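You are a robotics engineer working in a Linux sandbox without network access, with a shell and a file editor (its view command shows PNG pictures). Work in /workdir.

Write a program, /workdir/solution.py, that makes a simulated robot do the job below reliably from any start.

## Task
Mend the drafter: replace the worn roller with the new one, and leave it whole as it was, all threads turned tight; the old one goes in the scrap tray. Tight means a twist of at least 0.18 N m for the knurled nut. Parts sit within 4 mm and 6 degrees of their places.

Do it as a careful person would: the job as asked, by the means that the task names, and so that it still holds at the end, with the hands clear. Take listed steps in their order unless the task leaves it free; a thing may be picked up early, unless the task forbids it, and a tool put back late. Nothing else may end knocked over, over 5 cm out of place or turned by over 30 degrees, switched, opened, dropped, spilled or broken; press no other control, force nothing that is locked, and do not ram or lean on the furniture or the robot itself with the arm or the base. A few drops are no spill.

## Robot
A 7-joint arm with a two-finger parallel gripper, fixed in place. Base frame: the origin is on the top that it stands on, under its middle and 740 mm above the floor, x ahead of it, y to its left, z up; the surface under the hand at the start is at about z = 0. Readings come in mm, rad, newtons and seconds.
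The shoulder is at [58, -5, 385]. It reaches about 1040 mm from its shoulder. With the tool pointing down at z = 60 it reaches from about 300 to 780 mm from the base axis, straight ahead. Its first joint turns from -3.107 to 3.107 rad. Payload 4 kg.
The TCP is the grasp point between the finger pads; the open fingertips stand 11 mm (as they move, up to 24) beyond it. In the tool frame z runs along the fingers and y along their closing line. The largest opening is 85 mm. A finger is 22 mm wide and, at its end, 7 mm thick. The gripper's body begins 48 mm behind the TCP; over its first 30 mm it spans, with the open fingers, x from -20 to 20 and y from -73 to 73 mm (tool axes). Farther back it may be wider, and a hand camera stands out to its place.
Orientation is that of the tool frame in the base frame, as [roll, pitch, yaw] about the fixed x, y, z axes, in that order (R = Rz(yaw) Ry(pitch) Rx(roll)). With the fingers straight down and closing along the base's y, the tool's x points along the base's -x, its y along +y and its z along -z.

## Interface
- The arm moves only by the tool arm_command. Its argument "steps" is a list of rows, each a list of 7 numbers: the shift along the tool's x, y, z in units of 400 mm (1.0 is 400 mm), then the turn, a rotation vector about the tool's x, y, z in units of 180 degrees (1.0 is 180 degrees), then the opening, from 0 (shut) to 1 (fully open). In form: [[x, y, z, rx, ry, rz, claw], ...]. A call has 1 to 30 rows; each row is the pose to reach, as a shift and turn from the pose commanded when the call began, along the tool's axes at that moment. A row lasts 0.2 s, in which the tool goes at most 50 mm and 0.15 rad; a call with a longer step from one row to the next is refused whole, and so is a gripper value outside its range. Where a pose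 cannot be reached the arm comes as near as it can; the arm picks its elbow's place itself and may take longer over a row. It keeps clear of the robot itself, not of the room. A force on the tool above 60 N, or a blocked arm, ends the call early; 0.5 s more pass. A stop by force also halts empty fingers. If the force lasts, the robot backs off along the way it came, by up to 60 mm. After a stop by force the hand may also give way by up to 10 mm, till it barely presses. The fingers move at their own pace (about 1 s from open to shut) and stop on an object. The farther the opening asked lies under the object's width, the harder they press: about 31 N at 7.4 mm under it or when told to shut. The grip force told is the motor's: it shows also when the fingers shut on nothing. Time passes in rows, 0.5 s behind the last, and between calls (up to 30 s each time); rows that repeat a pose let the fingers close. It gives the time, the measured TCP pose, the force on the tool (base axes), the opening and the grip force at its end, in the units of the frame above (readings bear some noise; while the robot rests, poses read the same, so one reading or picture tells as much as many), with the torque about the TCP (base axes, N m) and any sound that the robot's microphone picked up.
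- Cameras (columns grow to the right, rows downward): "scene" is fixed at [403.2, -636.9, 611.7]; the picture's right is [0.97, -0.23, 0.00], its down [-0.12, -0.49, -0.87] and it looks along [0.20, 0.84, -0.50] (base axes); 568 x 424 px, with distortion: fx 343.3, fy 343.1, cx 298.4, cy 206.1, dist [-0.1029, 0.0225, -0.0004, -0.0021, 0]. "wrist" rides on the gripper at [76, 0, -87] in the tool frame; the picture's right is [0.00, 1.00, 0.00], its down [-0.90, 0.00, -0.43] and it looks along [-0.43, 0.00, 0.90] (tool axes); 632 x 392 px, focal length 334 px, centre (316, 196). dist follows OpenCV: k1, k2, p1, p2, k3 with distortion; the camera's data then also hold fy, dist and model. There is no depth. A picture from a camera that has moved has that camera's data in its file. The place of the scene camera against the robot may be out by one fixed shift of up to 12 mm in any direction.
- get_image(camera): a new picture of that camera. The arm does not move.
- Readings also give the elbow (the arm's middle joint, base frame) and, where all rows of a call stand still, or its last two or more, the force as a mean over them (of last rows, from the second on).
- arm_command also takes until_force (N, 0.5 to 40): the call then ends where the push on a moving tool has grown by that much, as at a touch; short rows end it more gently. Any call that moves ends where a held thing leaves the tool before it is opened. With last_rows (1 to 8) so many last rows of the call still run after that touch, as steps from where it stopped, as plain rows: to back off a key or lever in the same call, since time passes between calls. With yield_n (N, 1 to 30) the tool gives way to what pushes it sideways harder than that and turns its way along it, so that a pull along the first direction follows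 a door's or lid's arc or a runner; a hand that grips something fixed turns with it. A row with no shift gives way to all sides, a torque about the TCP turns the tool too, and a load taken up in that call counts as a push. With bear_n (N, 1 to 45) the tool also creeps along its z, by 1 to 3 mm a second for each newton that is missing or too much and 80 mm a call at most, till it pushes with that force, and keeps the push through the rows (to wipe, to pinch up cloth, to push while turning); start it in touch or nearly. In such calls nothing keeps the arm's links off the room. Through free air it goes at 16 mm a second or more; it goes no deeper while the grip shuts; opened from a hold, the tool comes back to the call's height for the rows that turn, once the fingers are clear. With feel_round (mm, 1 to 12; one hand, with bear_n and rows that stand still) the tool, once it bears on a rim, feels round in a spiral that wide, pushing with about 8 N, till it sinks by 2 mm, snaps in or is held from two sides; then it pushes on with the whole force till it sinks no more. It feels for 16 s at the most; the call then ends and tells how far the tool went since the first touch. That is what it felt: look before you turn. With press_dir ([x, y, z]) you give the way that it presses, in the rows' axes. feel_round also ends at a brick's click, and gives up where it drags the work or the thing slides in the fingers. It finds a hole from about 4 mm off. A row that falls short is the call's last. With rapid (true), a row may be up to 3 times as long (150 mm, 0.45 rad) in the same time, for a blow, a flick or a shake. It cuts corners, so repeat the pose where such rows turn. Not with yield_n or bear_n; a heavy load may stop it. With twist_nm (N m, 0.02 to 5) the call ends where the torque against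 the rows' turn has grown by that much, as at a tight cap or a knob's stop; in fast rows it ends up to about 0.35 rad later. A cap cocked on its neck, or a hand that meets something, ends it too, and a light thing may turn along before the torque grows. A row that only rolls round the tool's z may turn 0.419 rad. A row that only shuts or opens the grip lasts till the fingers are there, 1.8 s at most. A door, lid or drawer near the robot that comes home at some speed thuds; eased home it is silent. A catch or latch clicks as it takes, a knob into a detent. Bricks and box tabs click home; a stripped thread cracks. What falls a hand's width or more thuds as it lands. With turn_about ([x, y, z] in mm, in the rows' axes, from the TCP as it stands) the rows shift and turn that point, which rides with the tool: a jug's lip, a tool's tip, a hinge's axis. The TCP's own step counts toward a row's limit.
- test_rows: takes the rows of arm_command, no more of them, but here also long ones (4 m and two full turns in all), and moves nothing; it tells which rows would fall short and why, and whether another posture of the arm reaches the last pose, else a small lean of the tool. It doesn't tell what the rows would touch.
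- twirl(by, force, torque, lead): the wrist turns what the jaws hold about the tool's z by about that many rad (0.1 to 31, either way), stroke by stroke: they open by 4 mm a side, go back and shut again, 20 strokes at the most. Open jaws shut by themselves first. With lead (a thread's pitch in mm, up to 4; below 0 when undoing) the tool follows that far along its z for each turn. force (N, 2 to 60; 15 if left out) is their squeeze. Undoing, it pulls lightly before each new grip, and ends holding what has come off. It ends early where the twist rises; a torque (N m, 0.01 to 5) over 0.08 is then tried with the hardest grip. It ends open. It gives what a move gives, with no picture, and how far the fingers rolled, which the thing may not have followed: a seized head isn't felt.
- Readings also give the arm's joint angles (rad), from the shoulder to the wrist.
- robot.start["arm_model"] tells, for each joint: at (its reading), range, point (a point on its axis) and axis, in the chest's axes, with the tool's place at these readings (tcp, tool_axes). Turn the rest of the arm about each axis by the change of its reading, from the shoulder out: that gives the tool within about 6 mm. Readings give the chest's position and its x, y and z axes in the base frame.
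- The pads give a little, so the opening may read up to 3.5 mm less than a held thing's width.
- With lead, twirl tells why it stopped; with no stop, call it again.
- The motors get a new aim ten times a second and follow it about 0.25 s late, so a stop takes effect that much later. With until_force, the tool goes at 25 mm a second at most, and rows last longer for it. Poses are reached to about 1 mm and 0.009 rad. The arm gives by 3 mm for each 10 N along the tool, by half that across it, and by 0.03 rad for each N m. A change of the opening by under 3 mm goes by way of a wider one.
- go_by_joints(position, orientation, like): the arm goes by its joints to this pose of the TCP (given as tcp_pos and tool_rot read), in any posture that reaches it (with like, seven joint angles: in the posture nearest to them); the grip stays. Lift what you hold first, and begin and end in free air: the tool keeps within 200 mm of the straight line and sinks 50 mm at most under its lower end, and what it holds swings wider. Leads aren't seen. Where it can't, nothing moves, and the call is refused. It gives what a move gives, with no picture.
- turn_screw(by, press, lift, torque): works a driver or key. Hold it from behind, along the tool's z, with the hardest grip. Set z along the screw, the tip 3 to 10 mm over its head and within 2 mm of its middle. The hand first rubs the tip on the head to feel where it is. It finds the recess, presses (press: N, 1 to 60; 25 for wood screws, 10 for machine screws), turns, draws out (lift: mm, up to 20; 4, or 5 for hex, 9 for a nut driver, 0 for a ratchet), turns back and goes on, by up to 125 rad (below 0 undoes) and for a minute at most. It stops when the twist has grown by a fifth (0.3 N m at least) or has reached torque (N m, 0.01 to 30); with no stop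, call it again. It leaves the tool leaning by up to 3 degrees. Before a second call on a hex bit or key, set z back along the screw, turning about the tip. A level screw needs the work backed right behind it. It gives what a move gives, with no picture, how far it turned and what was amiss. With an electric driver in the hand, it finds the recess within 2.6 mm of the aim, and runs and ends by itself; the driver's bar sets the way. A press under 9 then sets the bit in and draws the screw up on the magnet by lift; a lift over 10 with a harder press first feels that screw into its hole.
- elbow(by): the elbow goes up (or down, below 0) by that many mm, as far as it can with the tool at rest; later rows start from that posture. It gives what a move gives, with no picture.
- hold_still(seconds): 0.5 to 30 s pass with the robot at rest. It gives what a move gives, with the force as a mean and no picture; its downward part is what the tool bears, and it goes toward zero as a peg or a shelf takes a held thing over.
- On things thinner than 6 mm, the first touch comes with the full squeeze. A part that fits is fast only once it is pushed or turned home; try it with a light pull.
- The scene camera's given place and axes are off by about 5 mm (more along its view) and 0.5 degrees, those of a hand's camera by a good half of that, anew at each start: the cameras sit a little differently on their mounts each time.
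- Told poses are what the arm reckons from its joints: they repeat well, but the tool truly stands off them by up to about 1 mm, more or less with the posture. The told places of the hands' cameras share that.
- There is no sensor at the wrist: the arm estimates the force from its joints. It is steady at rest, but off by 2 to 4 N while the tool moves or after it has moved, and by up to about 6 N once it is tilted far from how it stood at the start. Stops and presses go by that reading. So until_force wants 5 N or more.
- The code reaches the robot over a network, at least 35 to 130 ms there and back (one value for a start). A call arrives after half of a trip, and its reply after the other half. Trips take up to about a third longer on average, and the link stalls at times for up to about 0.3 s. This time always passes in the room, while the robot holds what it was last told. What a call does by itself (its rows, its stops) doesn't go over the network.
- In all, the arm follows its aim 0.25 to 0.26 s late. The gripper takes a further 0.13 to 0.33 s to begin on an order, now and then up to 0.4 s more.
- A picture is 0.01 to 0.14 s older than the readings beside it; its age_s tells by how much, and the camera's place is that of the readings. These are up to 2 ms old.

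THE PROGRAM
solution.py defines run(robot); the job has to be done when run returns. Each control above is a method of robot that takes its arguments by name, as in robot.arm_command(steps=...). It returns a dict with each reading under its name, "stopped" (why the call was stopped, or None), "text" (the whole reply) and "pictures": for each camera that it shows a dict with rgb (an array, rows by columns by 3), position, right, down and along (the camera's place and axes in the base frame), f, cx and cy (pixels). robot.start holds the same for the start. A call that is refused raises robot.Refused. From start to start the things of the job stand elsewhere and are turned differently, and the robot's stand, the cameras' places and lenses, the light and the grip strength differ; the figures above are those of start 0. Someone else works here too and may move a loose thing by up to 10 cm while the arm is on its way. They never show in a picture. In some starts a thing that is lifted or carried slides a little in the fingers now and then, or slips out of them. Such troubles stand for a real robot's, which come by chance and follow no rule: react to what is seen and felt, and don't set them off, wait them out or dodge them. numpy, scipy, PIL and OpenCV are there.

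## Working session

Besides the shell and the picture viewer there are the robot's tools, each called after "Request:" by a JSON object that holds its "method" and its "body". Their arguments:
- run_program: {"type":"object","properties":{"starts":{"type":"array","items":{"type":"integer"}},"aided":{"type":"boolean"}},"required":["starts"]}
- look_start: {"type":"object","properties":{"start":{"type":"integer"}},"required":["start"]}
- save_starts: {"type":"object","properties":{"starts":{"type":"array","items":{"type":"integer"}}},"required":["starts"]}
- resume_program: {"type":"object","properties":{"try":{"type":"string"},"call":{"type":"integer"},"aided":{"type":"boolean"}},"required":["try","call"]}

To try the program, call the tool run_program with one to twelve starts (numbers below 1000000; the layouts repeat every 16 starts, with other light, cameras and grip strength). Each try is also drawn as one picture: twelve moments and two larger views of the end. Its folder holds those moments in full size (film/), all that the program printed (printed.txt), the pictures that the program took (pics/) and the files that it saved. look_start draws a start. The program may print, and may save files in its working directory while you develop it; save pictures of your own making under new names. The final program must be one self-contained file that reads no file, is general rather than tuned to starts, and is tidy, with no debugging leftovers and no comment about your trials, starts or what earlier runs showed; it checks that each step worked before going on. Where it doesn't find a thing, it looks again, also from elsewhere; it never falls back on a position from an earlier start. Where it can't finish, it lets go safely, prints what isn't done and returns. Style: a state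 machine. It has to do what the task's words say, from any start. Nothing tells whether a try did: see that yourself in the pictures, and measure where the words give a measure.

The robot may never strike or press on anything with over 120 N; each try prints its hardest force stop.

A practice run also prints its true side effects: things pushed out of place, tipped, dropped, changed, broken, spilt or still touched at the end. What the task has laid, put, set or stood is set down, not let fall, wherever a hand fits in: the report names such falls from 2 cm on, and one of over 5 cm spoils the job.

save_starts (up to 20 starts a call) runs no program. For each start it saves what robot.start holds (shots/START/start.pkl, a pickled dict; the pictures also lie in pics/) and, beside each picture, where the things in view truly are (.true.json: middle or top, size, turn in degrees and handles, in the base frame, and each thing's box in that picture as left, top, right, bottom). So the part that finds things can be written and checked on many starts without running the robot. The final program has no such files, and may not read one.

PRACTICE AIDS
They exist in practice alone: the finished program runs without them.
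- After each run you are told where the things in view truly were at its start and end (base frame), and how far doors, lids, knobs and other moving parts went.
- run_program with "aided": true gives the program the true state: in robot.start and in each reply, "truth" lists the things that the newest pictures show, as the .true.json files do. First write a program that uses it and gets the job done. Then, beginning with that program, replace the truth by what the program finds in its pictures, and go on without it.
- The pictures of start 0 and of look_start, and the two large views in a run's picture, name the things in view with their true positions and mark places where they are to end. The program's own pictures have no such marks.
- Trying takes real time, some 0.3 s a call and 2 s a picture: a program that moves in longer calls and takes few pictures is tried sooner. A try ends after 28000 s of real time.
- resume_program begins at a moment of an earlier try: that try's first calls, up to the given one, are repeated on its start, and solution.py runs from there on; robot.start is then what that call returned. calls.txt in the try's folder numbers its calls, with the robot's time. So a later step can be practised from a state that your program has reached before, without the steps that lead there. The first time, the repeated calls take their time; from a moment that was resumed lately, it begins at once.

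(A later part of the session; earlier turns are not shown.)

View /workdir/runs/016_start28/film.png

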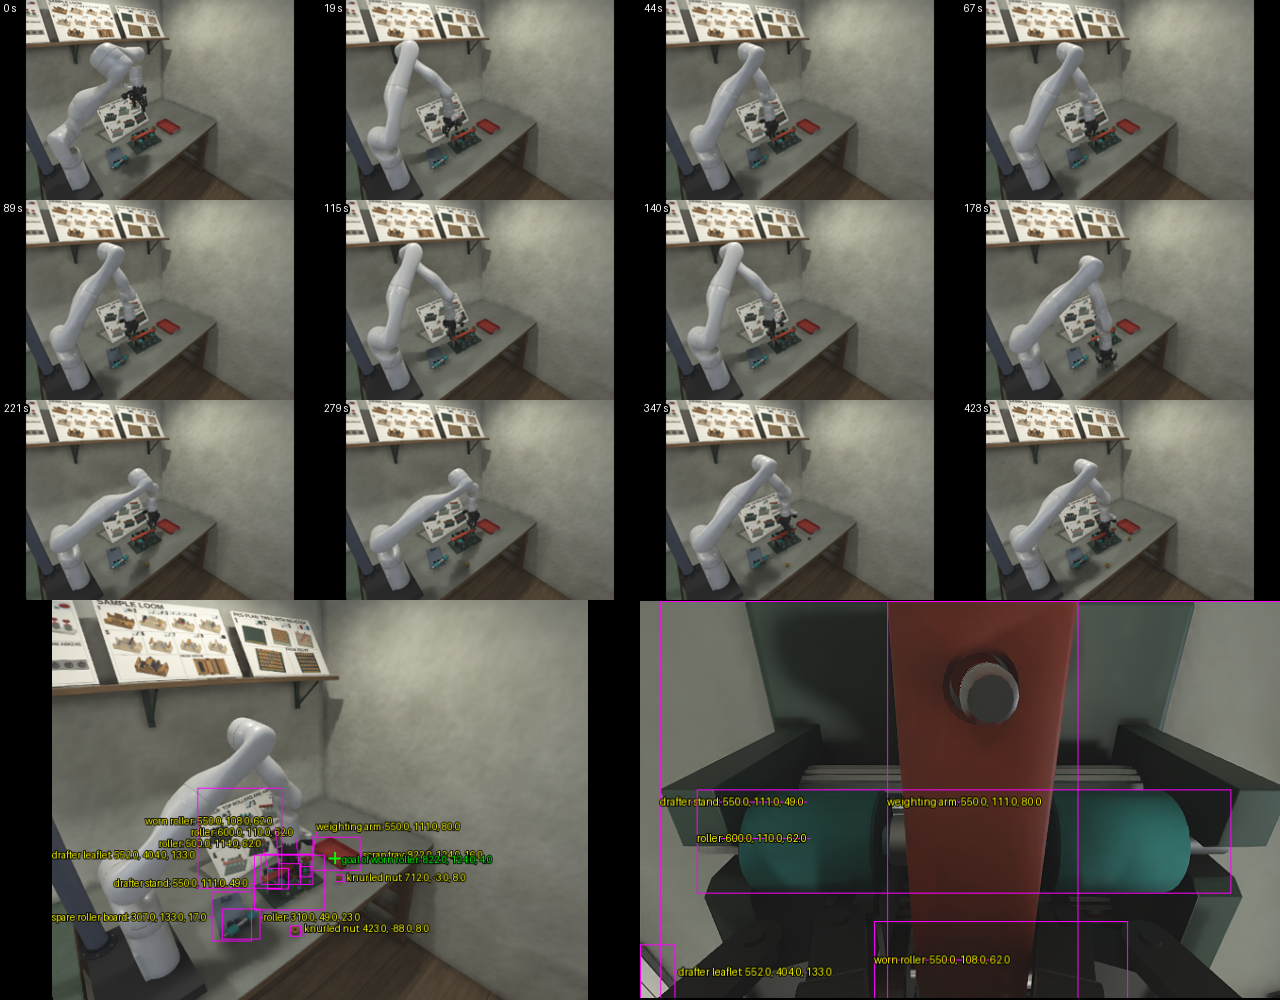

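```bash
cd /workdir; awk '/===== PARK weighting/{f=1} f' runs/016_start28/dbg.txt | cut -c1-190 | head -90
```

```text
===== PARK weighting arm call 169
170 arm_c t341 n13  [577.9, 110.3, 160.6] roll -0.29 tilt 0.005 F [0.7, 0.2, -1.5] M -0.15 w 40.0 0.0   
171 pic wrist 
    fit 1 v ['brown', 'dark', 'orange', 'teal'] q0.81 (548.8 111.6 -0.8 | 0.0 0.2 -4.3) d (-0.0 -0.5 -0.3 | -0.0 -0.0 0.0) 
172 arm_c t342 n2  [577.0, 109.5, 136.7] roll -0.28 tilt 0.007 F [0.6, 0.8, -0.8] M 0.0 w 40.0 0.1   
173 pic wrist 
    fit 1 v ['brown', 'dark', 'orange', 'teal'] q0.80 (549.1 111.6 -0.7 | -0.0 0.2 -4.4) d (0.2 -0.0 0.1 | -0.0 -0.0 -0.1) 
174 arm_c t343 n2  [577.3, 109.0, 129.2] roll -0.28 tilt 0.007 F [-0.4, -0.3, 0.4] M 0.06 w 40.0 0.0   
175 arm_c t344 n2  [577.5, 109.2, 123.8] roll -0.29 tilt 0.005 F [1.2, 1.3, 1.4] M 0.0 w 40.0 0.0   
176 arm_c t347 n11 uf [577.9, 109.8, 101.0] roll -0.28 tilt 0.006 F [0.1, -1.2, 0.0] M 0.0 w 40.0 0.1   
177 arm_c t348 n3  [577.8, 109.8, 101.1] roll -0.28 tilt 0.006 F [0.4, -0.3, 1.2] M -0.03 w 25.9 28.7   
178 arm_c t351 n10 uf [577.8, 109.4, 122.3] roll -0.28 tilt 0.003 F [0.3, -0.3, -3.2] M -0.23 w 25.9 29.2   
179 arm_c t352 n2  [578.3, 109.4, 161.1] roll -0.28 tilt 0.003 F [0.6, -0.6, -0.6] M -0.04 w 0.0 1.2   
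180 arm_c t353 n5  [577.4, 106.5, 160.2] roll -0.28 tilt 0.005 F [1.9, 0.0, -0.8] M -0.06 w 0.0 23.3  stopped in row 2: the held thing left the tool; the commanded pose is now the measured o
PRINT Setback (set aside the weighting arm): a move ended early: stopped in row 2: the held thing left the tool; the commanded pose is now the measured one
181 arm_c t354 n3  [577.0, 108.6, 160.4] roll -0.28 tilt 0.004 F [0.0, -0.3, -0.4] M -0.05 w 0.0 22.9   
182 arm_c t356 n3  [577.1, 108.7, 160.4] roll -0.28 tilt 0.004 F [0.4, 0.1, -0.3] M -0.06 w 28.1 0.1   
===== PARK weighting arm call 182
183 arm_c t357 n3  [567.0, 109.3, 159.8] roll -0.29 tilt 0.154 F [0.6, 0.3, -0.5] M -0.07 w 40.0 0.0   
184 pic wrist 
    matches ['0.90@561,111', '0.83@531,114', '0.78@501,114', '0.77@591,108', '0.64@471,117']
    fit 1 v ['orange'] q0.32 (557.8 105.7 13.0 | -0.0 -0.0 175.7) d (2.4 5.2 0.0 | -0.0 -0.0 -0.1) 
    fit 1 v ['orange'] q0.31 (535.9 117.7 13.2 | 0.0 -0.0 175.7) d (-5.1 -4.3 0.2 | 0.0 -0.0 -0.1) 
    fit 1 v ['orange'] q0.33 (499.7 110.1 13.2 | -0.0 -0.0 175.6) d (0.6 3.6 0.2 | -0.0 -0.0 -0.2) 
    fit 1 v ['orange'] q0.32 (590.2 103.2 13.1 | -0.0 0.0 175.7) d (0.0 4.5 0.1 | -0.0 0.0 -0.1) 
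    fit 1 v ['orange'] q0.36 (470.2 112.4 13.1 | -0.0 0.0 175.6) d (0.0 4.3 0.1 | -0.0 0.0 -0.3) 
185 arm_c t359 n3  [574.7, 99.5, 87.9] roll -0.28 tilt 0.158 F [-11.4, -5.9, 26.7] M -0.27 w 45.5 11.7   
PRINT Setback (set aside the weighting arm): a move ended early: out of reach
186 arm_c t360 n3  [574.9, 99.5, 87.7] roll -0.28 tilt 0.158 F [-11.2, -5.2, 26.0] M -0.26 w 45.9 11.9   
187 arm_c t362 n3  [575.0, 99.4, 87.5] roll -0.28 tilt 0.158 F [-10.9, -5.4, 26.4] M -0.28 w 45.9 12.0   
188 arm_c t363 n3  [577.0, 102.4, 147.8] roll -0.27 tilt 0.148 F [1.5, 0.5, -0.2] M -0.23 w 40.3 0.0   
PRINT Setback: a move ended early: out of reach
===== PARK weighting arm call 188
189 arm_c t364 n2  [577.0, 103.0, 159.2] roll -0.27 tilt 0.147 F [0.9, 0.4, -0.5] M -0.1 w 40.3 0.0   
190 arm_c t365 n3  [585.5, 103.7, 160.7] roll -0.27 tilt 0.001 F [0.8, 0.2, 0.0] M -0.08 w 40.3 0.1   
191 pic wrist 
    matches ['0.82@546,115', '0.78@516,115', '0.74@576,112', '0.63@606,109', '0.63@486,118']
    fit 1 v ['orange'] q0.32 (543.4 119.2 13.2 | 0.0 0.0 175.7) d (2.7 -4.3 0.2 | 0.0 0.0 -0.0) 
    fit 1 v ['orange'] q0.32 (518.9 110.1 12.9 | -0.0 -0.0 175.6) d (-3.4 4.4 -0.1 | -0.0 -0.0 -0.1) 
    fit 1 v ['orange'] q0.27 (576.1 116.7 13.2 | 0.0 -0.0 175.6) d (0.0 -5.0 0.2 | 0.0 -0.0 -0.1) 
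    fit 1 v ['orange'] q0.34 (605.4 103.4 13.1 | -0.0 0.0 175.6) d (-0.0 5.3 0.1 | -0.0 0.0 -0.1) 
    fit 1 v ['orange'] q0.33 (482.8 112.9 13.9 | -0.0 -0.2 175.5) d (2.6 5.0 0.9 | -0.0 -0.2 -0.2) 
192 arm_c t366 n2  [571.5, 116.6, 159.8] roll -0.30 tilt 0.002 F [0.2, 0.7, 0.4] M -0.08 w 40.3 0.0   
193 pic wrist 
    matches ['0.85@552,107', '0.76@582,107', '0.75@522,110', '0.68@492,113', '0.64@612,104']
    fit 1 v ['orange'] q0.31 (548.6 102.7 13.2 | -0.0 0.0 175.7) d (3.4 4.7 0.2 | -0.0 0.0 0.0) 
    fit 1 v ['orange'] q0.38 (582.7 111.1 13.0 | 0.0 -0.0 175.7) d (0.0 -3.9 0.0 | 0.0 -0.0 -0.0) 
    fit 1 v ['orange'] q0.08 (525.7 109.8 13.0 | -0.0 0.0 172.3) d (-3.3 0.1 0.0 | -0.0 0.0 -3.4) 
    fit 1 v ['orange'] q0.32 (490.7 118.0 13.6 | 0.0 -0.2 175.7) d (2.0 -4.7 0.6 | 0.0 -0.2 0.0) 
    fit 1 v ['orange'] q0.37 (612.7 108.8 13.1 | 0.0 -0.0 175.6) d (0.0 -4.7 0.1 | 0.0 -0.0 -0.0) 
194 arm_c t368 n2  [575.5, 100.5, 159.4] roll -0.26 tilt 0.000 F [0.8, -0.4, -0.5] M 0.03 w 40.3 0.0   
195 pic wrist 
    matches ['0.85@552,115', '0.80@513,118', '0.75@582,112', '0.67@483,121', '0.63@612,112']
    fit 1 v ['orange'] q0.32 (547.5 120.5 13.2 | 0.0 0.0 175.7) d (4.5 -5.4 0.2 | 0.0 0.0 -0.0) 
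    fit 1 v ['orange'] q0.30 (513.0 123.1 13.2 | 0.0 0.0 175.7) d (0.0 -5.4 0.2 | 0.0 0.0 0.0) 
    fit 1 v ['orange'] q0.37 (581.3 106.8 13.0 | -0.0 0.0 175.6) d (0.0 4.9 0.0 | -0.0 0.0 -0.0) 
    fit 1 v ['orange'] q0.13 (472.2 120.9 15.6 | 0.1 -0.5 179.0) d (10.4 0.6 2.6 | 0.1 -0.5 3.3) 
    fit 1 v ['orange'] q0.37 (611.9 115.6 13.1 | 0.0 -0.0 175.6) d (0.0 -3.9 0.1 | 0.0 -0.0 -0.0) 
196 arm_c t369 n2  [576.3, 118.6, 160.3] roll -0.30 tilt 0.002 F [0.2, 0.5, 0.3] M -0.04 w 40.3 0.0   
197 pic wrist 
    matches ['0.83@551,108', '0.75@581,105', '0.75@518,108', '0.64@611,102', '0.63@488,111']
    fit 1 v ['orange'] q0.32 (546.1 113.1 13.2 | 0.0 0.1 175.7) d (4.8 -4.2 0.2 | 0.0 0.1 0.1) 
    fit 1 v ['orange'] q0.10 (580.6 106.1 13.1 | 0.0 -0.0 179.8) d (-0.0 -0.7 0.1 | 0.0 -0.0 4.1) 
    fit 1 v ['orange'] q0.31 (523.7 103.8 13.0 | -0.0 -0.0 175.6) d (-6.5 4.2 0.0 | -0.0 -0.0 -0.0) 
    fit 1 v ['orange'] q0.38 (610.1 97.3 13.2 | -0.0 -0.0 175.7) d (0.0 5.2 0.2 | -0.0 -0.0 0.1) 
    fit 1 v ['orange'] q0.32 (486.9 106.6 13.3 | -0.0 -0.0 175.6) d (0.3 4.9 0.3 | -0.0 -0.0 -0.0) 
198 arm_c t370 n3  [573.4, 111.3, 70.9] roll -0.29 tilt 0.004 F [-0.5, 0.4, 0.0] M -0.05 w 40.3 0.1   
199 pic wrist 
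    matches ['0.55@552,107', '0.53@582,107', '0.50@516,110', '0.50@612,104', '0.41@486,113']
    fit 2 v ['orange'] q0.13 (546.5 102.8 13.4 | -0.0 0.1 176.6) d (5.2 4.6 0.4 | -0.0 0.1 0.9) 
    fit 2 v ['orange'] q0.15 (582.3 110.4 13.0 | 0.0 -0.0 175.7) d (0.0 -3.3 0.0 | 0.0 -0.0 -0.1) 
    fit 2 v ['orange'] q0.17 (518.4 115.2 13.0 | -0.0 -0.0 175.7) d (-1.9 -5.3 -0.0 | -0.0 -0.0 0.0) 
    fit 2 v ['orange'] q0.14 (612.4 108.1 13.0 | 0.0 -0.0 175.7) d (0.0 -4.0 0.0 | 0.0 -0.0 -0.0) 
    fit 2 v ['orange'] q0.19 (486.7 117.5 12.7 | 0.0 0.1 175.7) d (-0.2 -4.5 -0.3 | 0.0 0.1 -0.0) 
200 arm_c t372 n2  [574.4, 108.9, 66.3] roll -0.28 tilt 0.007 F [-11.3, 3.4, 9.4] M 0.07 w 41.1 1.5   
201 arm_c t373 n2  [574.4, 105.9, 52.6] roll -0.27 tilt 0.012 F [-19.0, 4.8, 3.8] M 0.13 w 40.7 2.6   
202 arm_c t374 n9 uf [574.2, 105.5, 52.0] roll -0.27 tilt 0.005 F [0.0, -0.2, -1.3] M 0.03 w 40.0 0.1  stopped in row 3: the force on the tool changed by as much as was asked; the commanded 
203 arm_c t376 n9 uf [574.3, 106.9, 51.1] roll -0.27 tilt 0.004 F [-1.0, 1.5, 0.5] M 0.0 w 40.3 0.5  stopped in row 3: the force on the tool changed by as much as was asked; the commanded po
PRINT Setback (set aside the weighting arm): something is in the way of the fingers at the weighting arm
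204 arm_c t377 n3  [574.3, 106.9, 51.1] roll -0.27 tilt 0.004 F [-1.1, 1.5, 0.9] M 0.0 w 40.3 0.3   
205 arm_c t378 n3  [574.3, 106.9, 51.1] roll -0.27 tilt 0.004 F [-1.1, 1.5, 1.0] M -0.01 w 40.3 0.6   
206 arm_c t379 n4  [575.2, 105.6, 160.0] roll -0.27 tilt 0.004 F [1.7, 0.4, -0.2] M -0.1 w 40.0 0.0   
===== PARK weighting arm call 206
207 arm_c t380 n2  [579.8, 104.6, 159.8] roll -0.28 tilt 0.004 F [-0.2, 0.4, 0.3] M -0.17 w 40.0 0.0   
208 pic wrist 
    matches ['0.84@549,113', '0.79@516,116', '0.75@579,110', '0.65@486,116', '0.63@609,110']
    fit 1 v ['orange'] q0.31 (545.9 118.5 13.2 | 0.0 0.0 175.7) d (3.5 -5.2 0.2 | 0.0 0.0 -0.0) 
    fit 1 v ['orange'] q0.32 (523.7 120.2 12.9 | 0.0 -0.1 175.7) d (-7.3 -4.7 -0.1 | 0.0 -0.1 0.0) 
    fit 1 v ['orange'] q0.32 (578.7 105.1 13.1 | -0.0 0.0 175.6) d (0.0 5.0 0.1 | -0.0 0.0 -0.1) 
    fit 1 v ['orange'] q0.32 (484.8 112.3 13.4 | -0.0 -0.1 175.6) d (1.0 3.9 0.4 | -0.0 -0.1 -0.1) 
```

```bash
cd /workdir && for s in 0 5 13 1 2; do echo "## $s"; grep -h "=====" runs/016_start$s/dbg.txt | awk '{printf "%s:%s ", $2, $NF}'; echo; grep -h "lower gap\|true in hand\|  grip \|nut height" runs/016_start$s/dbg.txt | cut -c1-110; done | head -150
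```

```text
## 0
SURVEY:0 UNSCREW:15 PARK:85 UNSCREW:92 PARK:161 PARK:170 SCRAP:187 SEAT:205 SEAT:226 START:246 START:270 TIGHTEN:296 TIGHTEN:396 INSPECT:496 DONE:503 
    nut height 0.0
    nut height 0.0
87 pic wrist true in hand knurled nut [-1.7 -0.1 18.8] tilt 0
    grip (-3.5 0.8 19.1 | -0.0 -0.0 -0.0)
    lower gap 0.2461086536078625 off (-0.2 -0.1 0.2 | -0.0 -0.0 -0.1)
    nut height 0.1
    nut height 0.2
165 pic wrist true in hand knurled nut [-1.5  0.2 19.9] tilt 2
    grip (-1.6 1.7 20.0 | 0.0 0.0 0.0)
    lower gap 0.4014616776915112 off (0.3 0.0 0.4 | 0.1 0.0 0.2)
182 pic wrist true in hand weighting arm [-27.6  -0.1  23.1] tilt 0
    grip (-27.0 0.9 23.7 | 0.0 0.4 0.1)
    lower gap -0.3159139522734158 off (-1.5 0.2 -0.3 | -0.2 0.3 0.2)
199 pic wrist true in hand worn roller [-0.9 -0.  16.3] tilt 0
    lower gap 2.2515216423228352 off (-0.5 -0.1 2.3 | -0.1 0.0 0.0)
217 pic wrist true in hand roller [ 0.3  0.3 16.8] tilt 30
    grip (1.9 0.1 15.0 | 0.0 0.7 0.0)
219 pic wrist true in hand roller [ 0.9  0.3 16.6] tilt 30
    grip (1.9 0.3 14.9 | 0.0 0.7 0.1)
    lower gap 0.5532615651269026 off (-0.2 0.1 0.6 | 0.3 0.3 -0.1)
238 pic wrist true in hand weighting arm [-28.8  -0.4  22.7] tilt 0
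    grip (-29.2 0.8 22.0 | 0.0 -0.2 0.3)
240 pic wrist true in hand weighting arm [-29.2   0.1  23. ] tilt 1
    grip (-29.4 1.2 22.2 | 0.0 -0.3 0.2)
    lower gap -0.5576187417894545 off (-0.5 0.2 -0.6 | 0.1 -0.0 -0.1)
258 pic wrist true in hand knurled nut [-0.9 -0.1 20.8] tilt 0
    grip (-1.6 0.1 19.6 | -0.0 -0.0 0.0)
260 pic wrist true in hand knurled nut [-0.6 -0.  21.4] tilt 0
    grip (-1.5 0.1 19.6 | -0.0 -0.0 0.0)
    lower gap 7.278579091129629 off (-0.4 -0.5 7.3 | 0.0 -0.4 0.2)
284 pic wrist true in hand knurled nut [-2.4 -0.6 20.7] tilt 1
    grip (-2.5 0.3 19.5 | 0.0 -0.0 -0.0)
286 pic wrist true in hand knurled nut [-1.8 -0.2 20.2] tilt 1
    grip (-3.1 0.6 19.5 | 0.0 -0.0 -0.0)
    lower gap 7.151025267894923 off (0.0 0.2 7.2 | 0.1 -0.1 -0.1)
    nut height 5.7
    nut height 5.7
    nut height 0.3
    nut height 5.5
    nut height 5.5
    nut height 0.0
## 5
SURVEY:0 UNSCREW:16 PARK:86 UNSCREW:93 PARK:162 PARK:170 SCRAP:187 SEAT:205 SEAT:225 START:245 START:269 TIGHTEN:293 TIGHTEN:375 INSPECT:487 DONE:494 
    nut height 0.0
    nut height 0.0
88 pic wrist true in hand knurled nut [-1.2 -0.  19.9] tilt 0
    grip (0.0 0.0 19.4 | 0.0 -0.0 0.0)
    lower gap 0.2562576913223751 off (0.2 0.1 0.3 | 0.1 0.0 -0.1)
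    nut height 0.0
    nut height 0.0
164 pic wrist true in hand knurled nut [ 0.1  0.5 20.5] tilt 2
    grip (-0.3 0.9 19.9 | 0.0 0.0 -0.0)
    lower gap 1.22093360700973 off (-0.2 0.6 1.2 | -0.0 0.0 0.1)
182 pic wrist true in hand weighting arm [-28.6   0.5  23.6] tilt 0
    grip (-27.7 1.4 23.4 | 0.0 -0.3 -0.1)
    lower gap 0.27955906035776934 off (-0.6 -0.5 0.3 | -0.1 -0.0 0.0)
199 pic wrist true in hand worn roller [-0.4  0.4 17. ] tilt 29
    lower gap 1.744475055474009 off (0.5 -0.6 1.7 | 0.1 -0.1 0.1)
217 pic wrist true in hand roller [ 0.8  0.  16.2] tilt 4
    grip (0.0 0.5 14.5 | -0.0 0.4 -0.0)
219 pic wrist true in hand roller [ 0.7 -0.  15.9] tilt 4
    grip (-0.2 0.8 14.5 | -0.0 0.3 -0.0)
    lower gap -0.11176537755754623 off (0.3 -0.2 -0.1 | 0.2 0.2 0.0)
237 pic wrist true in hand weighting arm [-28.9  -0.1  21.1] tilt 0
    grip (-28.1 0.6 21.6 | 0.0 0.2 0.3)
239 pic wrist true in hand weighting arm [-28.9  -0.6  22.3] tilt 1
    grip (-28.2 0.9 22.1 | 0.0 0.1 0.2)
    lower gap -1.732460955001855 off (0.3 0.4 -1.7 | 0.0 0.1 0.4)
257 pic wrist true in hand knurled nut [-0.3 -0.6 21.8] tilt 0
    grip (-0.3 0.1 19.5 | -0.0 -0.0 0.0)
259 pic wrist true in hand knurled nut [-1.   0.1 21.7] tilt 0
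    grip (-0.5 0.4 19.5 | -0.0 -0.0 0.0)
    lower gap 8.051755786964321 off (-1.7 0.1 8.1 | 0.1 -0.1 -0.1)
281 pic wrist true in hand knurled nut [-2.2  0.2 22.2] tilt 0
    grip (-1.8 0.8 19.3 | 0.0 -0.0 0.0)
283 pic wrist true in hand knurled nut [-2.6  0.  22.6] tilt 0
    grip (-1.9 0.8 19.3 | 0.0 -0.0 -0.0)
    lower gap 7.48279514900382 off (-0.3 0.4 7.5 | 0.2 -0.0 0.1)
    nut height 5.7
    nut height 5.8
    nut height 0.0
    nut height 5.3
    nut height 5.3
    nut height 0.0
## 13
SURVEY:0 UNSCREW:16 PARK:86 UNSCREW:93 PARK:162 PARK:169 SCRAP:186 SEAT:203 SEAT:215 SEAT:237 START:257 START:282 TIGHTEN:308 TIGHTEN:414 INSPECT:514 DONE:521 
    nut height 0.0
    nut height 0.0
88 pic wrist true in hand knurled nut [-0.   0.3 19.8] tilt 0
    grip (-0.1 -0.7 20.3 | -0.0 0.0 0.0)
    lower gap -0.10179873456204191 off (0.3 0.5 -0.1 | -0.0 0.1 -0.1)
    nut height 0.0
    nut height 0.0
164 pic wrist true in hand knurled nut [-0.9 -0.2 19.8] tilt 1
    grip (-2.0 -0.2 20.1 | 0.0 -0.0 -0.0)
    lower gap -0.6053703908124994 off (-0.3 0.2 -0.6 | -0.1 -0.1 -0.1)
181 pic wrist true in hand weighting arm [-27.7   0.2  22.9] tilt 0
    grip (-28.5 0.8 24.5 | 0.0 -0.2 0.2)
    lower gap -1.3302034569087766 off (-0.1 0.7 -1.3 | -0.0 -0.1 -0.1)
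198 pic wrist true in hand worn roller [ 0.2 -0.4 14. ] tilt 14
    lower gap -0.08347369981289532 off (-0.5 0.9 -0.3 | 0.2 0.2 -0.1)
229 pic wrist true in hand roller [ 0.9 -0.4 14.1] tilt 147
    grip (-0.1 -0.1 13.5 | 0.0 1.0 0.1)
231 pic wrist true in hand roller [ 0.6  0.5 13.6] tilt 147
    grip (-0.4 -0.1 13.6 | 0.0 1.1 0.1)
    lower gap 0.6141540486214723 off (-0.0 -0.1 0.6 | 0.1 0.6 0.2)
249 pic wrist true in hand weighting arm [-27.2  -0.3  21.5] tilt 0
    grip (-28.2 0.7 22.5 | 0.0 0.1 0.3)
251 pic wrist true in hand weighting arm [-27.1  -0.9  21.1] tilt 0
    grip (-27.9 0.8 22.4 | 0.0 0.3 0.4)
    lower gap -0.9718946098078192 off (-0.8 -0.6 -1.0 | 0.2 -0.0 -0.1)
269 pic wrist true in hand knurled nut [ 0.6 -0.4 19.8] tilt 0
    grip (0.9 -0.6 19.2 | -0.0 0.0 -0.0)
271 pic wrist true in hand knurled nut [-0.   0.1 20.4] tilt 0
    grip (0.8 -0.2 19.2 | -0.0 -0.0 0.0)
    lower gap 7.2302176668415825 off (-0.6 0.5 7.2 | 0.2 0.4 0.2)
295 pic wrist true in hand knurled nut [-1.3  0.3 20.5] tilt 0
    grip (-1.6 -0.0 19.9 | 0.0 0.0 0.0)
297 pic wrist true in hand knurled nut [-1.3 -0.2 20.4] tilt 1
    grip (-1.8 -0.2 19.9 | 0.0 0.0 0.0)
    lower gap 7.411670449905785 off (-0.1 0.1 7.4 | -0.1 -0.2 -0.1)
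    nut height 5.6
    nut height 5.6
    nut height 0.0
    nut height 5.6
    nut height 5.8
    nut height 0.3
## 1
SURVEY:0 UNSCREW:16 PARK:86 UNSCREW:95 PARK:164 PARK:171 SCRAP:188 SCRAP:207 SEAT:220 SEAT:241 START:261 START:286 TIGHTEN:311 TIGHTEN:405 INSPECT:517 DONE:524 
    nut height 0.1
    nut height 0.2
90 pic wrist true in hand knurled nut [-1.2 -0.9 19.3] tilt 0
    grip (-0.4 1.5 19.7 | 0.0 -0.0 -0.0)
    lower gap -0.30873945466699837 off (-0.9 -0.1 -0.3 | -0.0 -0.1 0.0)
    nut height 0.0
    nut height 0.0
166 pic wrist true in hand knurled nut [ 0.6 -0.5 18.8] tilt 0
    grip (-1.6 0.4 18.9 | -0.0 -0.0 0.0)
    lower gap 0.5682702348633519 off (-0.7 -0.0 0.6 | -0.1 -0.1 0.1)
183 pic wrist true in hand weighting arm [-28.7  -1.1  21.4] tilt 1
    grip (-27.9 0.5 22.0 | 0.0 -1.0 0.3)
    lower gap -0.0866009425975598 off (0.6 0.1 -0.1 | -0.0 -0.4 -0.1)
200 pic wrist true in hand worn roller [ 1.8 -0.2 16.4] tilt 2
202 pic wrist true in hand worn roller [ 2.3 -0.2 16.7] tilt 3
204 pic wrist true in hand worn roller [ 1.3 -0.6 16.3] tilt 2
206 pic wrist true in hand worn roller [ 1.4  0.2 16.8] tilt 2
209 pic wrist true in hand worn roller [ 1.9 -0.2 16. ] tilt 3
212 pic wrist true in hand worn roller [ 2.   0.2 16.5] tilt 2
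```

```bash
cd /workdir && awk '/===== TIGHTEN far/{f=1} f' runs/016_start13/dbg.txt | cut -c1-170 | tail -75
```

```text
454 arm_c t789 n3  [678.5, -46.0, 120.2] roll 1.62 tilt 0.005 F [2.8, 0.5, 0.9] M 0.01 w 30.0 39.9   
455 arm_c t790 n2  [678.5, -46.0, 120.2] roll 1.62 tilt 0.005 F [2.9, 0.6, 1.0] M 0.01 w 30.0 39.6   
456 arm_c t793 n9  [678.6, -45.3, 119.5] roll -1.23 tilt 0.010 F [1.4, 3.5, 3.1] M -0.04 w 30.0 39.8   
457 arm_c t795 n3  [678.2, -46.1, 118.4] roll -1.23 tilt 0.002 F [-0.5, 0.0, 1.0] M -0.04 w 44.0 0.2   
458 arm_c t798 n9  [677.8, -46.4, 118.5] roll 1.63 tilt 0.005 F [1.5, 1.2, 2.0] M 0.01 w 44.0 0.0   
459 arm_c t799 n2  [677.6, -46.4, 119.7] roll 1.62 tilt 0.004 F [1.1, 0.3, 0.7] M -0.04 w 44.0 0.1   
460 arm_c t801 n3  [678.7, -45.9, 119.8] roll 1.62 tilt 0.006 F [4.2, 0.3, 0.7] M -0.02 w 29.6 39.8   
461 arm_c t802 n2  [678.7, -45.9, 119.8] roll 1.62 tilt 0.006 F [4.3, 0.3, 0.8] M -0.02 w 29.6 39.8   
462 arm_c t805 n9  [678.5, -45.3, 119.1] roll -1.23 tilt 0.007 F [2.2, 1.6, 4.3] M 0.03 w 29.2 39.5   
463 arm_c t807 n3  [677.8, -46.2, 118.4] roll -1.23 tilt 0.006 F [0.0, -0.8, 0.0] M 0.01 w 43.3 0.0   
464 arm_c t810 n9  [678.1, -46.1, 118.1] roll 1.63 tilt 0.001 F [1.4, 1.0, 1.3] M 0.01 w 43.3 0.0   
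465 arm_c t811 n2  [677.9, -45.9, 119.3] roll 1.62 tilt 0.001 F [1.0, 0.3, 0.2] M -0.01 w 43.3 0.1   
466 arm_c t813 n3  [678.8, -45.9, 119.5] roll 1.62 tilt 0.002 F [4.3, -0.2, 0.4] M 0.0 w 30.0 40.1   
467 arm_c t814 n2  [678.7, -45.9, 119.5] roll 1.62 tilt 0.002 F [4.1, -0.1, 0.4] M 0.01 w 30.0 39.7   
468 arm_c t817 n9  [678.6, -45.4, 118.7] roll -1.24 tilt 0.008 F [1.3, 2.9, 4.6] M 0.06 w 29.6 40.0   
469 arm_c t819 n3  [678.1, -46.3, 117.6] roll -1.23 tilt 0.001 F [1.0, -0.7, 1.6] M 0.09 w 43.7 0.1   
470 arm_c t822 n9  [678.1, -46.7, 118.0] roll 1.62 tilt 0.005 F [2.1, 1.5, 1.3] M 0.01 w 43.7 0.2   
471 arm_c t823 n2  [677.8, -44.8, 117.8] roll 1.62 tilt 0.004 F [1.8, 0.0, 1.4] M 0.04 w 43.7 0.0   
472 arm_c t825 n3  [678.6, -45.8, 118.1] roll 1.63 tilt 0.002 F [3.5, 1.0, 2.2] M 0.01 w 29.6 39.6   
473 arm_c t826 n2  [678.6, -45.8, 118.1] roll 1.63 tilt 0.002 F [3.3, 1.0, 2.3] M 0.02 w 29.6 39.3   
474 arm_c t830 n9  [678.5, -45.3, 117.6] roll -1.23 tilt 0.004 F [4.7, 0.0, 3.3] M 0.08 w 29.6 40.3   
475 arm_c t832 n3  [677.4, -45.6, 116.6] roll -1.22 tilt 0.004 F [1.9, 0.9, 1.7] M 0.08 w 43.7 0.1   
476 arm_c t835 n9  [677.1, -45.6, 116.5] roll 1.62 tilt 0.004 F [1.4, 1.3, 1.5] M -0.04 w 43.7 0.1   
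477 arm_c t836 n2  [678.2, -46.6, 117.9] roll 1.63 tilt 0.005 F [2.4, 1.1, 1.1] M -0.05 w 43.7 0.0   
478 arm_c t838 n3  [678.6, -46.6, 118.1] roll 1.63 tilt 0.007 F [4.1, 0.6, 0.7] M -0.08 w 29.6 40.0   
479 arm_c t839 n2  [678.6, -46.6, 118.1] roll 1.63 tilt 0.007 F [4.4, 0.6, 1.1] M -0.08 w 29.6 39.9   
480 arm_c t845 n28  [678.8, -45.3, 117.3] roll -1.23 tilt 0.010 F [2.2, 1.5, 2.5] M -0.07 w 29.2 39.4   
481 arm_c t847 n3  [678.3, -46.3, 116.9] roll -1.23 tilt 0.005 F [0.6, -0.3, 2.2] M -0.06 w 43.3 0.0   
482 arm_c t851 n9  [677.9, -46.0, 116.8] roll 1.62 tilt 0.003 F [0.9, 1.4, 2.5] M -0.08 w 43.3 0.1   
483 arm_c t852 n2  [679.1, -46.5, 116.8] roll 1.62 tilt 0.003 F [0.2, 0.7, 1.4] M -0.05 w 43.3 0.1   
484 arm_c t854 n3  [678.8, -46.5, 116.8] roll 1.62 tilt 0.003 F [1.1, 0.2, 2.7] M -0.04 w 30.0 39.7   
485 arm_c t855 n2  [678.8, -46.5, 116.8] roll 1.62 tilt 0.003 F [1.1, 0.3, 2.8] M -0.04 w 30.0 39.7   
486 arm_c t859 n28  [678.3, -45.8, 115.6] roll 0.26 tilt 0.007 F [1.1, 1.6, 2.8] M -0.2 w 28.9 39.6  stopped in row 15: the torque grew by the amount asked; the commanded
487 arm_c t860 n3  [678.3, -45.8, 115.6] roll 0.24 tilt 0.007 F [1.3, -0.1, 2.1] M 0.29 w 28.9 39.6   
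488 arm_c t861 n3  [678.3, -45.8, 115.5] roll 0.19 tilt 0.005 F [1.3, 0.8, 3.3] M 0.22 w 28.9 39.5   
489 arm_c t862 n3  [678.3, -45.8, 115.4] roll 0.15 tilt 0.004 F [1.5, 2.0, 2.8] M 0.33 w 29.2 40.0   
490 arm_c t864 n3  [678.2, -45.7, 115.3] roll 0.12 tilt 0.004 F [2.6, 0.6, 1.7] M 0.33 w 29.2 39.9   
491 arm_c t866 n3  [678.2, -45.7, 115.2] roll 0.08 tilt 0.004 F [1.3, -0.6, 2.3] M 0.12 w 29.2 39.6   
492 arm_c t868 n3  [678.0, -45.7, 115.2] roll 0.04 tilt 0.004 F [1.4, -0.7, 3.3] M 0.18 w 29.2 39.6   
493 arm_c t870 n3  [678.7, -45.7, 115.5] roll 0.03 tilt 0.005 F [2.4, 1.5, 2.5] M 0.02 w 43.3 0.0   
494 arm_c t871 n2  [678.9, -45.8, 146.2] roll 0.03 tilt 0.004 F [1.4, 0.7, 2.8] M 0.0 w 43.3 0.1   
495 pic wrist 
    fit 1 v ['gold'] q0.90 (678.0 -46.2 97.6 | 0.2 0.1 -19.7) d (0.0 0.1 -2.7 | -0.0 0.0 0.0) 
    nut height 0.3
496 arm_c t872 n2  [678.4, -46.0, 159.2] roll 0.03 tilt 0.005 F [2.2, -0.9, 1.9] M 0.0 w 43.3 0.1   
PRINT The far nut bore a twist of 0.28 N m.
497 hold_ t873 n0  [678.4, -46.0, 159.3] roll 0.03 tilt 0.005 F [2.2, -0.4, 1.3] M -0.01 w 43.3 0.1   
498 hold_ t874 n0  [678.4, -46.0, 159.2] roll 0.03 tilt 0.005 F [2.1, 0.0, 1.7] M -0.01 w 43.3 0.1   
499 hold_ t875 n0  [678.4, -46.0, 159.2] roll 0.03 tilt 0.005 F [2.1, 0.4, 1.4] M -0.01 w 43.3 0.1   
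500 hold_ t876 n0  [678.4, -46.0, 159.2] roll 0.03 tilt 0.005 F [2.7, 0.3, 1.2] M -0.01 w 43.3 0.0   
501 hold_ t877 n0  [678.4, -46.0, 159.2] roll 0.03 tilt 0.005 F [2.5, 0.0, 1.1] M -0.01 w 43.3 0.1   
502 hold_ t878 n0  [678.4, -46.0, 159.2] roll 0.03 tilt 0.005 F [2.3, 0.0, 0.8] M -0.01 w 43.3 0.0   
503 hold_ t880 n0  [678.4, -46.0, 159.2] roll 0.03 tilt 0.005 F [2.3, 0.1, 0.7] M 0.01 w 43.3 0.0   
504 hold_ t881 n0  [678.4, -46.0, 159.2] roll 0.03 tilt 0.005 F [1.9, 0.1, 0.9] M 0.0 w 43.3 0.1   
505 hold_ t884 n0  [678.4, -46.0, 159.2] roll 0.03 tilt 0.005 F [3.3, 0.3, 0.7] M -0.02 w 43.3 0.0   
506 hold_ t888 n0  [678.4, -46.0, 159.2] roll 0.03 tilt 0.005 F [3.0, 0.5, 1.0] M -0.02 w 43.3 0.0   
507 hold_ t891 n0  [678.4, -46.0, 159.2] roll 0.03 tilt 0.005 F [3.2, 0.2, 0.6] M -0.02 w 43.3 0.1   
508 hold_ t895 n0  [678.4, -46.0, 159.2] roll 0.03 tilt 0.005 F [2.7, 0.1, 0.6] M -0.04 w 43.3 0.0   
509 arm_c t896 n2  [678.4, -46.0, 159.2] roll 0.03 tilt 0.005 F [2.6, 0.2, 0.4] M -0.04 w 43.3 0.1   
510 arm_c t897 n2  [678.4, -46.0, 159.2] roll 0.03 tilt 0.005 F [2.5, 0.0, 0.3] M -0.04 w 43.3 0.1   
511 arm_c t898 n2  [678.4, -46.0, 159.2] roll 0.03 tilt 0.005 F [2.5, 0.0, -0.1] M -0.05 w 43.3 0.0   
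512 arm_c t899 n2  [678.4, -46.0, 159.2] roll 0.03 tilt 0.005 F [2.3, 0.5, 0.1] M -0.04 w 43.3 0.1   
513 arm_c t900 n2  [678.4, -46.0, 159.2] roll 0.03 tilt 0.005 F [1.9, 0.4, 0.0] M -0.04 w 43.3 0.0   
514 arm_c t901 n2  [678.4, -46.0, 159.2] roll 0.03 tilt 0.005 F [1.9, 0.3, -0.2] M -0.04 w 43.3 0.0   
===== INSPECT None call 514
515 arm_c t902 n5  [679.1, -45.6, 330.4] roll 0.02 tilt 0.008 F [2.4, 2.6, 1.0] M 0.03 w 85.1 0.0   
516 arm_c t906 n13  [529.1, -13.4, 390.2] roll 1.58 tilt 0.004 F [2.9, 0.5, -0.6] M 0.04 w 85.1 0.0   
517 pic wrist 
518 arm_c t909 n12  [529.9, -12.1, 389.8] roll -0.00 tilt 0.008 F [1.9, 0.5, -0.2] M 0.01 w 85.1 0.1   
519 pic wrist 
520 arm_c t912 n12  [528.9, -12.7, 389.5] roll -1.57 tilt 0.001 F [2.5, 1.1, 0.5] M -0.06 w 85.1 0.0   
521 pic wrist 
    fit 3 v ['dark', 'gold', 'orange', 'teal'] q0.90 (589.0 -14.0 -1.3 | 0.2 0.1 -19.8) d (-0.4 0.0 -0.8 | -0.0 0.0 -0.1) 
===== DONE None call 521
PRINT Done: the new roller is in, both nuts are tight and the worn roller is in the tray.
```

```bash
cd /workdir && for s in 0 5 1 2; do echo "## $s"; grep -A7 "torque grew" runs/016_start$s/dbg.txt | grep arm_c | awk '{for(i=1;i<=NF;i++){if($i=="roll")r=$(i+1); if($i=="M")m=$(i+1); if($i=="w"){w=$(i+1);g=$(i+2)}}; printf "%s%s/%s/%s ", (/grew/?"\nSTOP g" g " ":""), r,m,w}'; echo; done; grep -h "sound\|heard" runs/016_*/dbg.txt | cut -c1-50,130-260 | head; grep -l . runs/007*/printed.txt | while read f; do echo $f; grep -o "grip_force[^,]*\| g [0-9.]*" $f | sort | uniq -c | sort -k3 -n | tail -1; done
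```

```text
## 0

STOP g30.4 -0.10/-0.2/28.8 -0.12/0.11/29.1 -0.16/0.21/29.1 -0.20/0.21/29.7 -0.24/0.25/29.7 -0.28/0.09/30.0 -0.33/0.33/30.0 -0.34/0.06/44.0 
STOP g30.5 0.90/-0.15/29.1 0.87/0.25/29.1 0.83/0.24/29.7 0.79/0.27/29.7 0.75/0.09/29.7 0.71/0.2/30.0 0.67/-0.06/30.0 0.66/-0.19/44.0 
STOP g30.8 0.30/-0.29/29.1 0.28/0.32/29.1 0.24/0.33/29.1 0.20/0.35/29.1 0.16/0.32/29.7 0.12/0.26/29.7 0.08/0.39/29.7 0.07/-0.06/44.0 
## 5

STOP g31.3 -0.34/-0.25/29.1 -0.36/0.27/29.1 -0.40/0.34/29.1 -0.44/0.39/29.6 -0.48/0.21/29.6 -0.52/0.27/29.6 -0.56/0.24/29.9 -0.58/-0.07/43.9 
STOP g32.1 0.02/-0.28/28.9 -0.00/0.44/29.1 -0.04/0.4/29.1 -0.08/0.27/29.6 -0.12/0.05/29.6 -0.16/0.08/29.6 -0.20/0.02/29.9 -0.21/-0.11/43.9 
STOP g31.9 1.01/-0.11/29.1 0.98/0.32/29.1 0.94/0.15/29.6 0.89/0.2/29.6 0.86/0.11/29.6 0.81/0.07/29.9 0.78/0.2/29.9 0.76/0.03/43.9 
## 1

STOP g26.8 -0.31/-0.22/29.2 -0.33/0.48/29.2 -0.37/0.28/29.2 -0.41/0.39/29.5 -0.45/0.37/29.5 -0.49/0.2/30.0 -0.53/0.09/30.0 -0.54/0.06/43.2 
STOP g26.8 1.20/0.19/29.2 1.17/0.21/29.5 1.13/0.3/29.5 1.09/0.28/29.5 1.05/0.08/30.0 1.01/0.14/30.0 0.97/0.16/30.0 0.96/0.0/43.9 
STOP g26.7 -0.03/-0.31/29.2 -0.06/0.27/28.8 -0.09/0.3/29.2 -0.13/0.39/29.2 -0.17/0.49/29.2 -0.21/0.32/29.5 -0.25/0.14/29.5 -0.26/0.12/43.9 
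STOP g27.1 1.45/-0.02/29.2 1.42/0.53/29.2 1.38/0.47/29.5 1.33/0.42/29.5 1.30/0.37/29.5 1.26/0.25/30.0 1.22/0.33/30.0 1.21/0.06/43.2 
## 2

STOP g36.2 -0.06/-0.07/29.1 -0.09/0.1/29.6 -0.13/0.17/29.6 -0.17/0.12/29.6 -0.20/0.16/30.1 -0.25/0.07/30.1 -0.29/0.1/30.1 -0.30/-0.07/43.5 
STOP g35.9 1.00/-0.08/29.1 0.98/0.34/29.1 0.94/0.27/29.6 0.89/0.41/29.6 0.86/0.25/29.6 0.81/0.08/30.1 0.77/0.07/30.1 0.76/-0.12/43.5 
STOP g35.6 0.24/-0.2/29.1 0.21/0.13/29.1 0.17/0.18/29.6 0.13/0.12/29.6 0.09/0.0/30.1 0.05/0.2/30.1 0.01/0.23/30.1 0.00/-0.03/44.0 
STOP g35.7 1.29/-0.27/28.8 1.27/0.2/29.1 1.23/0.31/29.1 1.19/0.24/29.6 1.15/0.09/29.6 1.11/0.24/29.6 1.07/0.09/30.1 1.06/-0.19/43.5 
runs/007_start10/printed.txt
      1 grip_force: 0.1
runs/007_start13/printed.txt
      1 grip_force: 0.0
runs/007_start2/printed.txt
      1 grip_force: 0.1
runs/007_start3/printed.txt
      1 grip_force: 0.0
```

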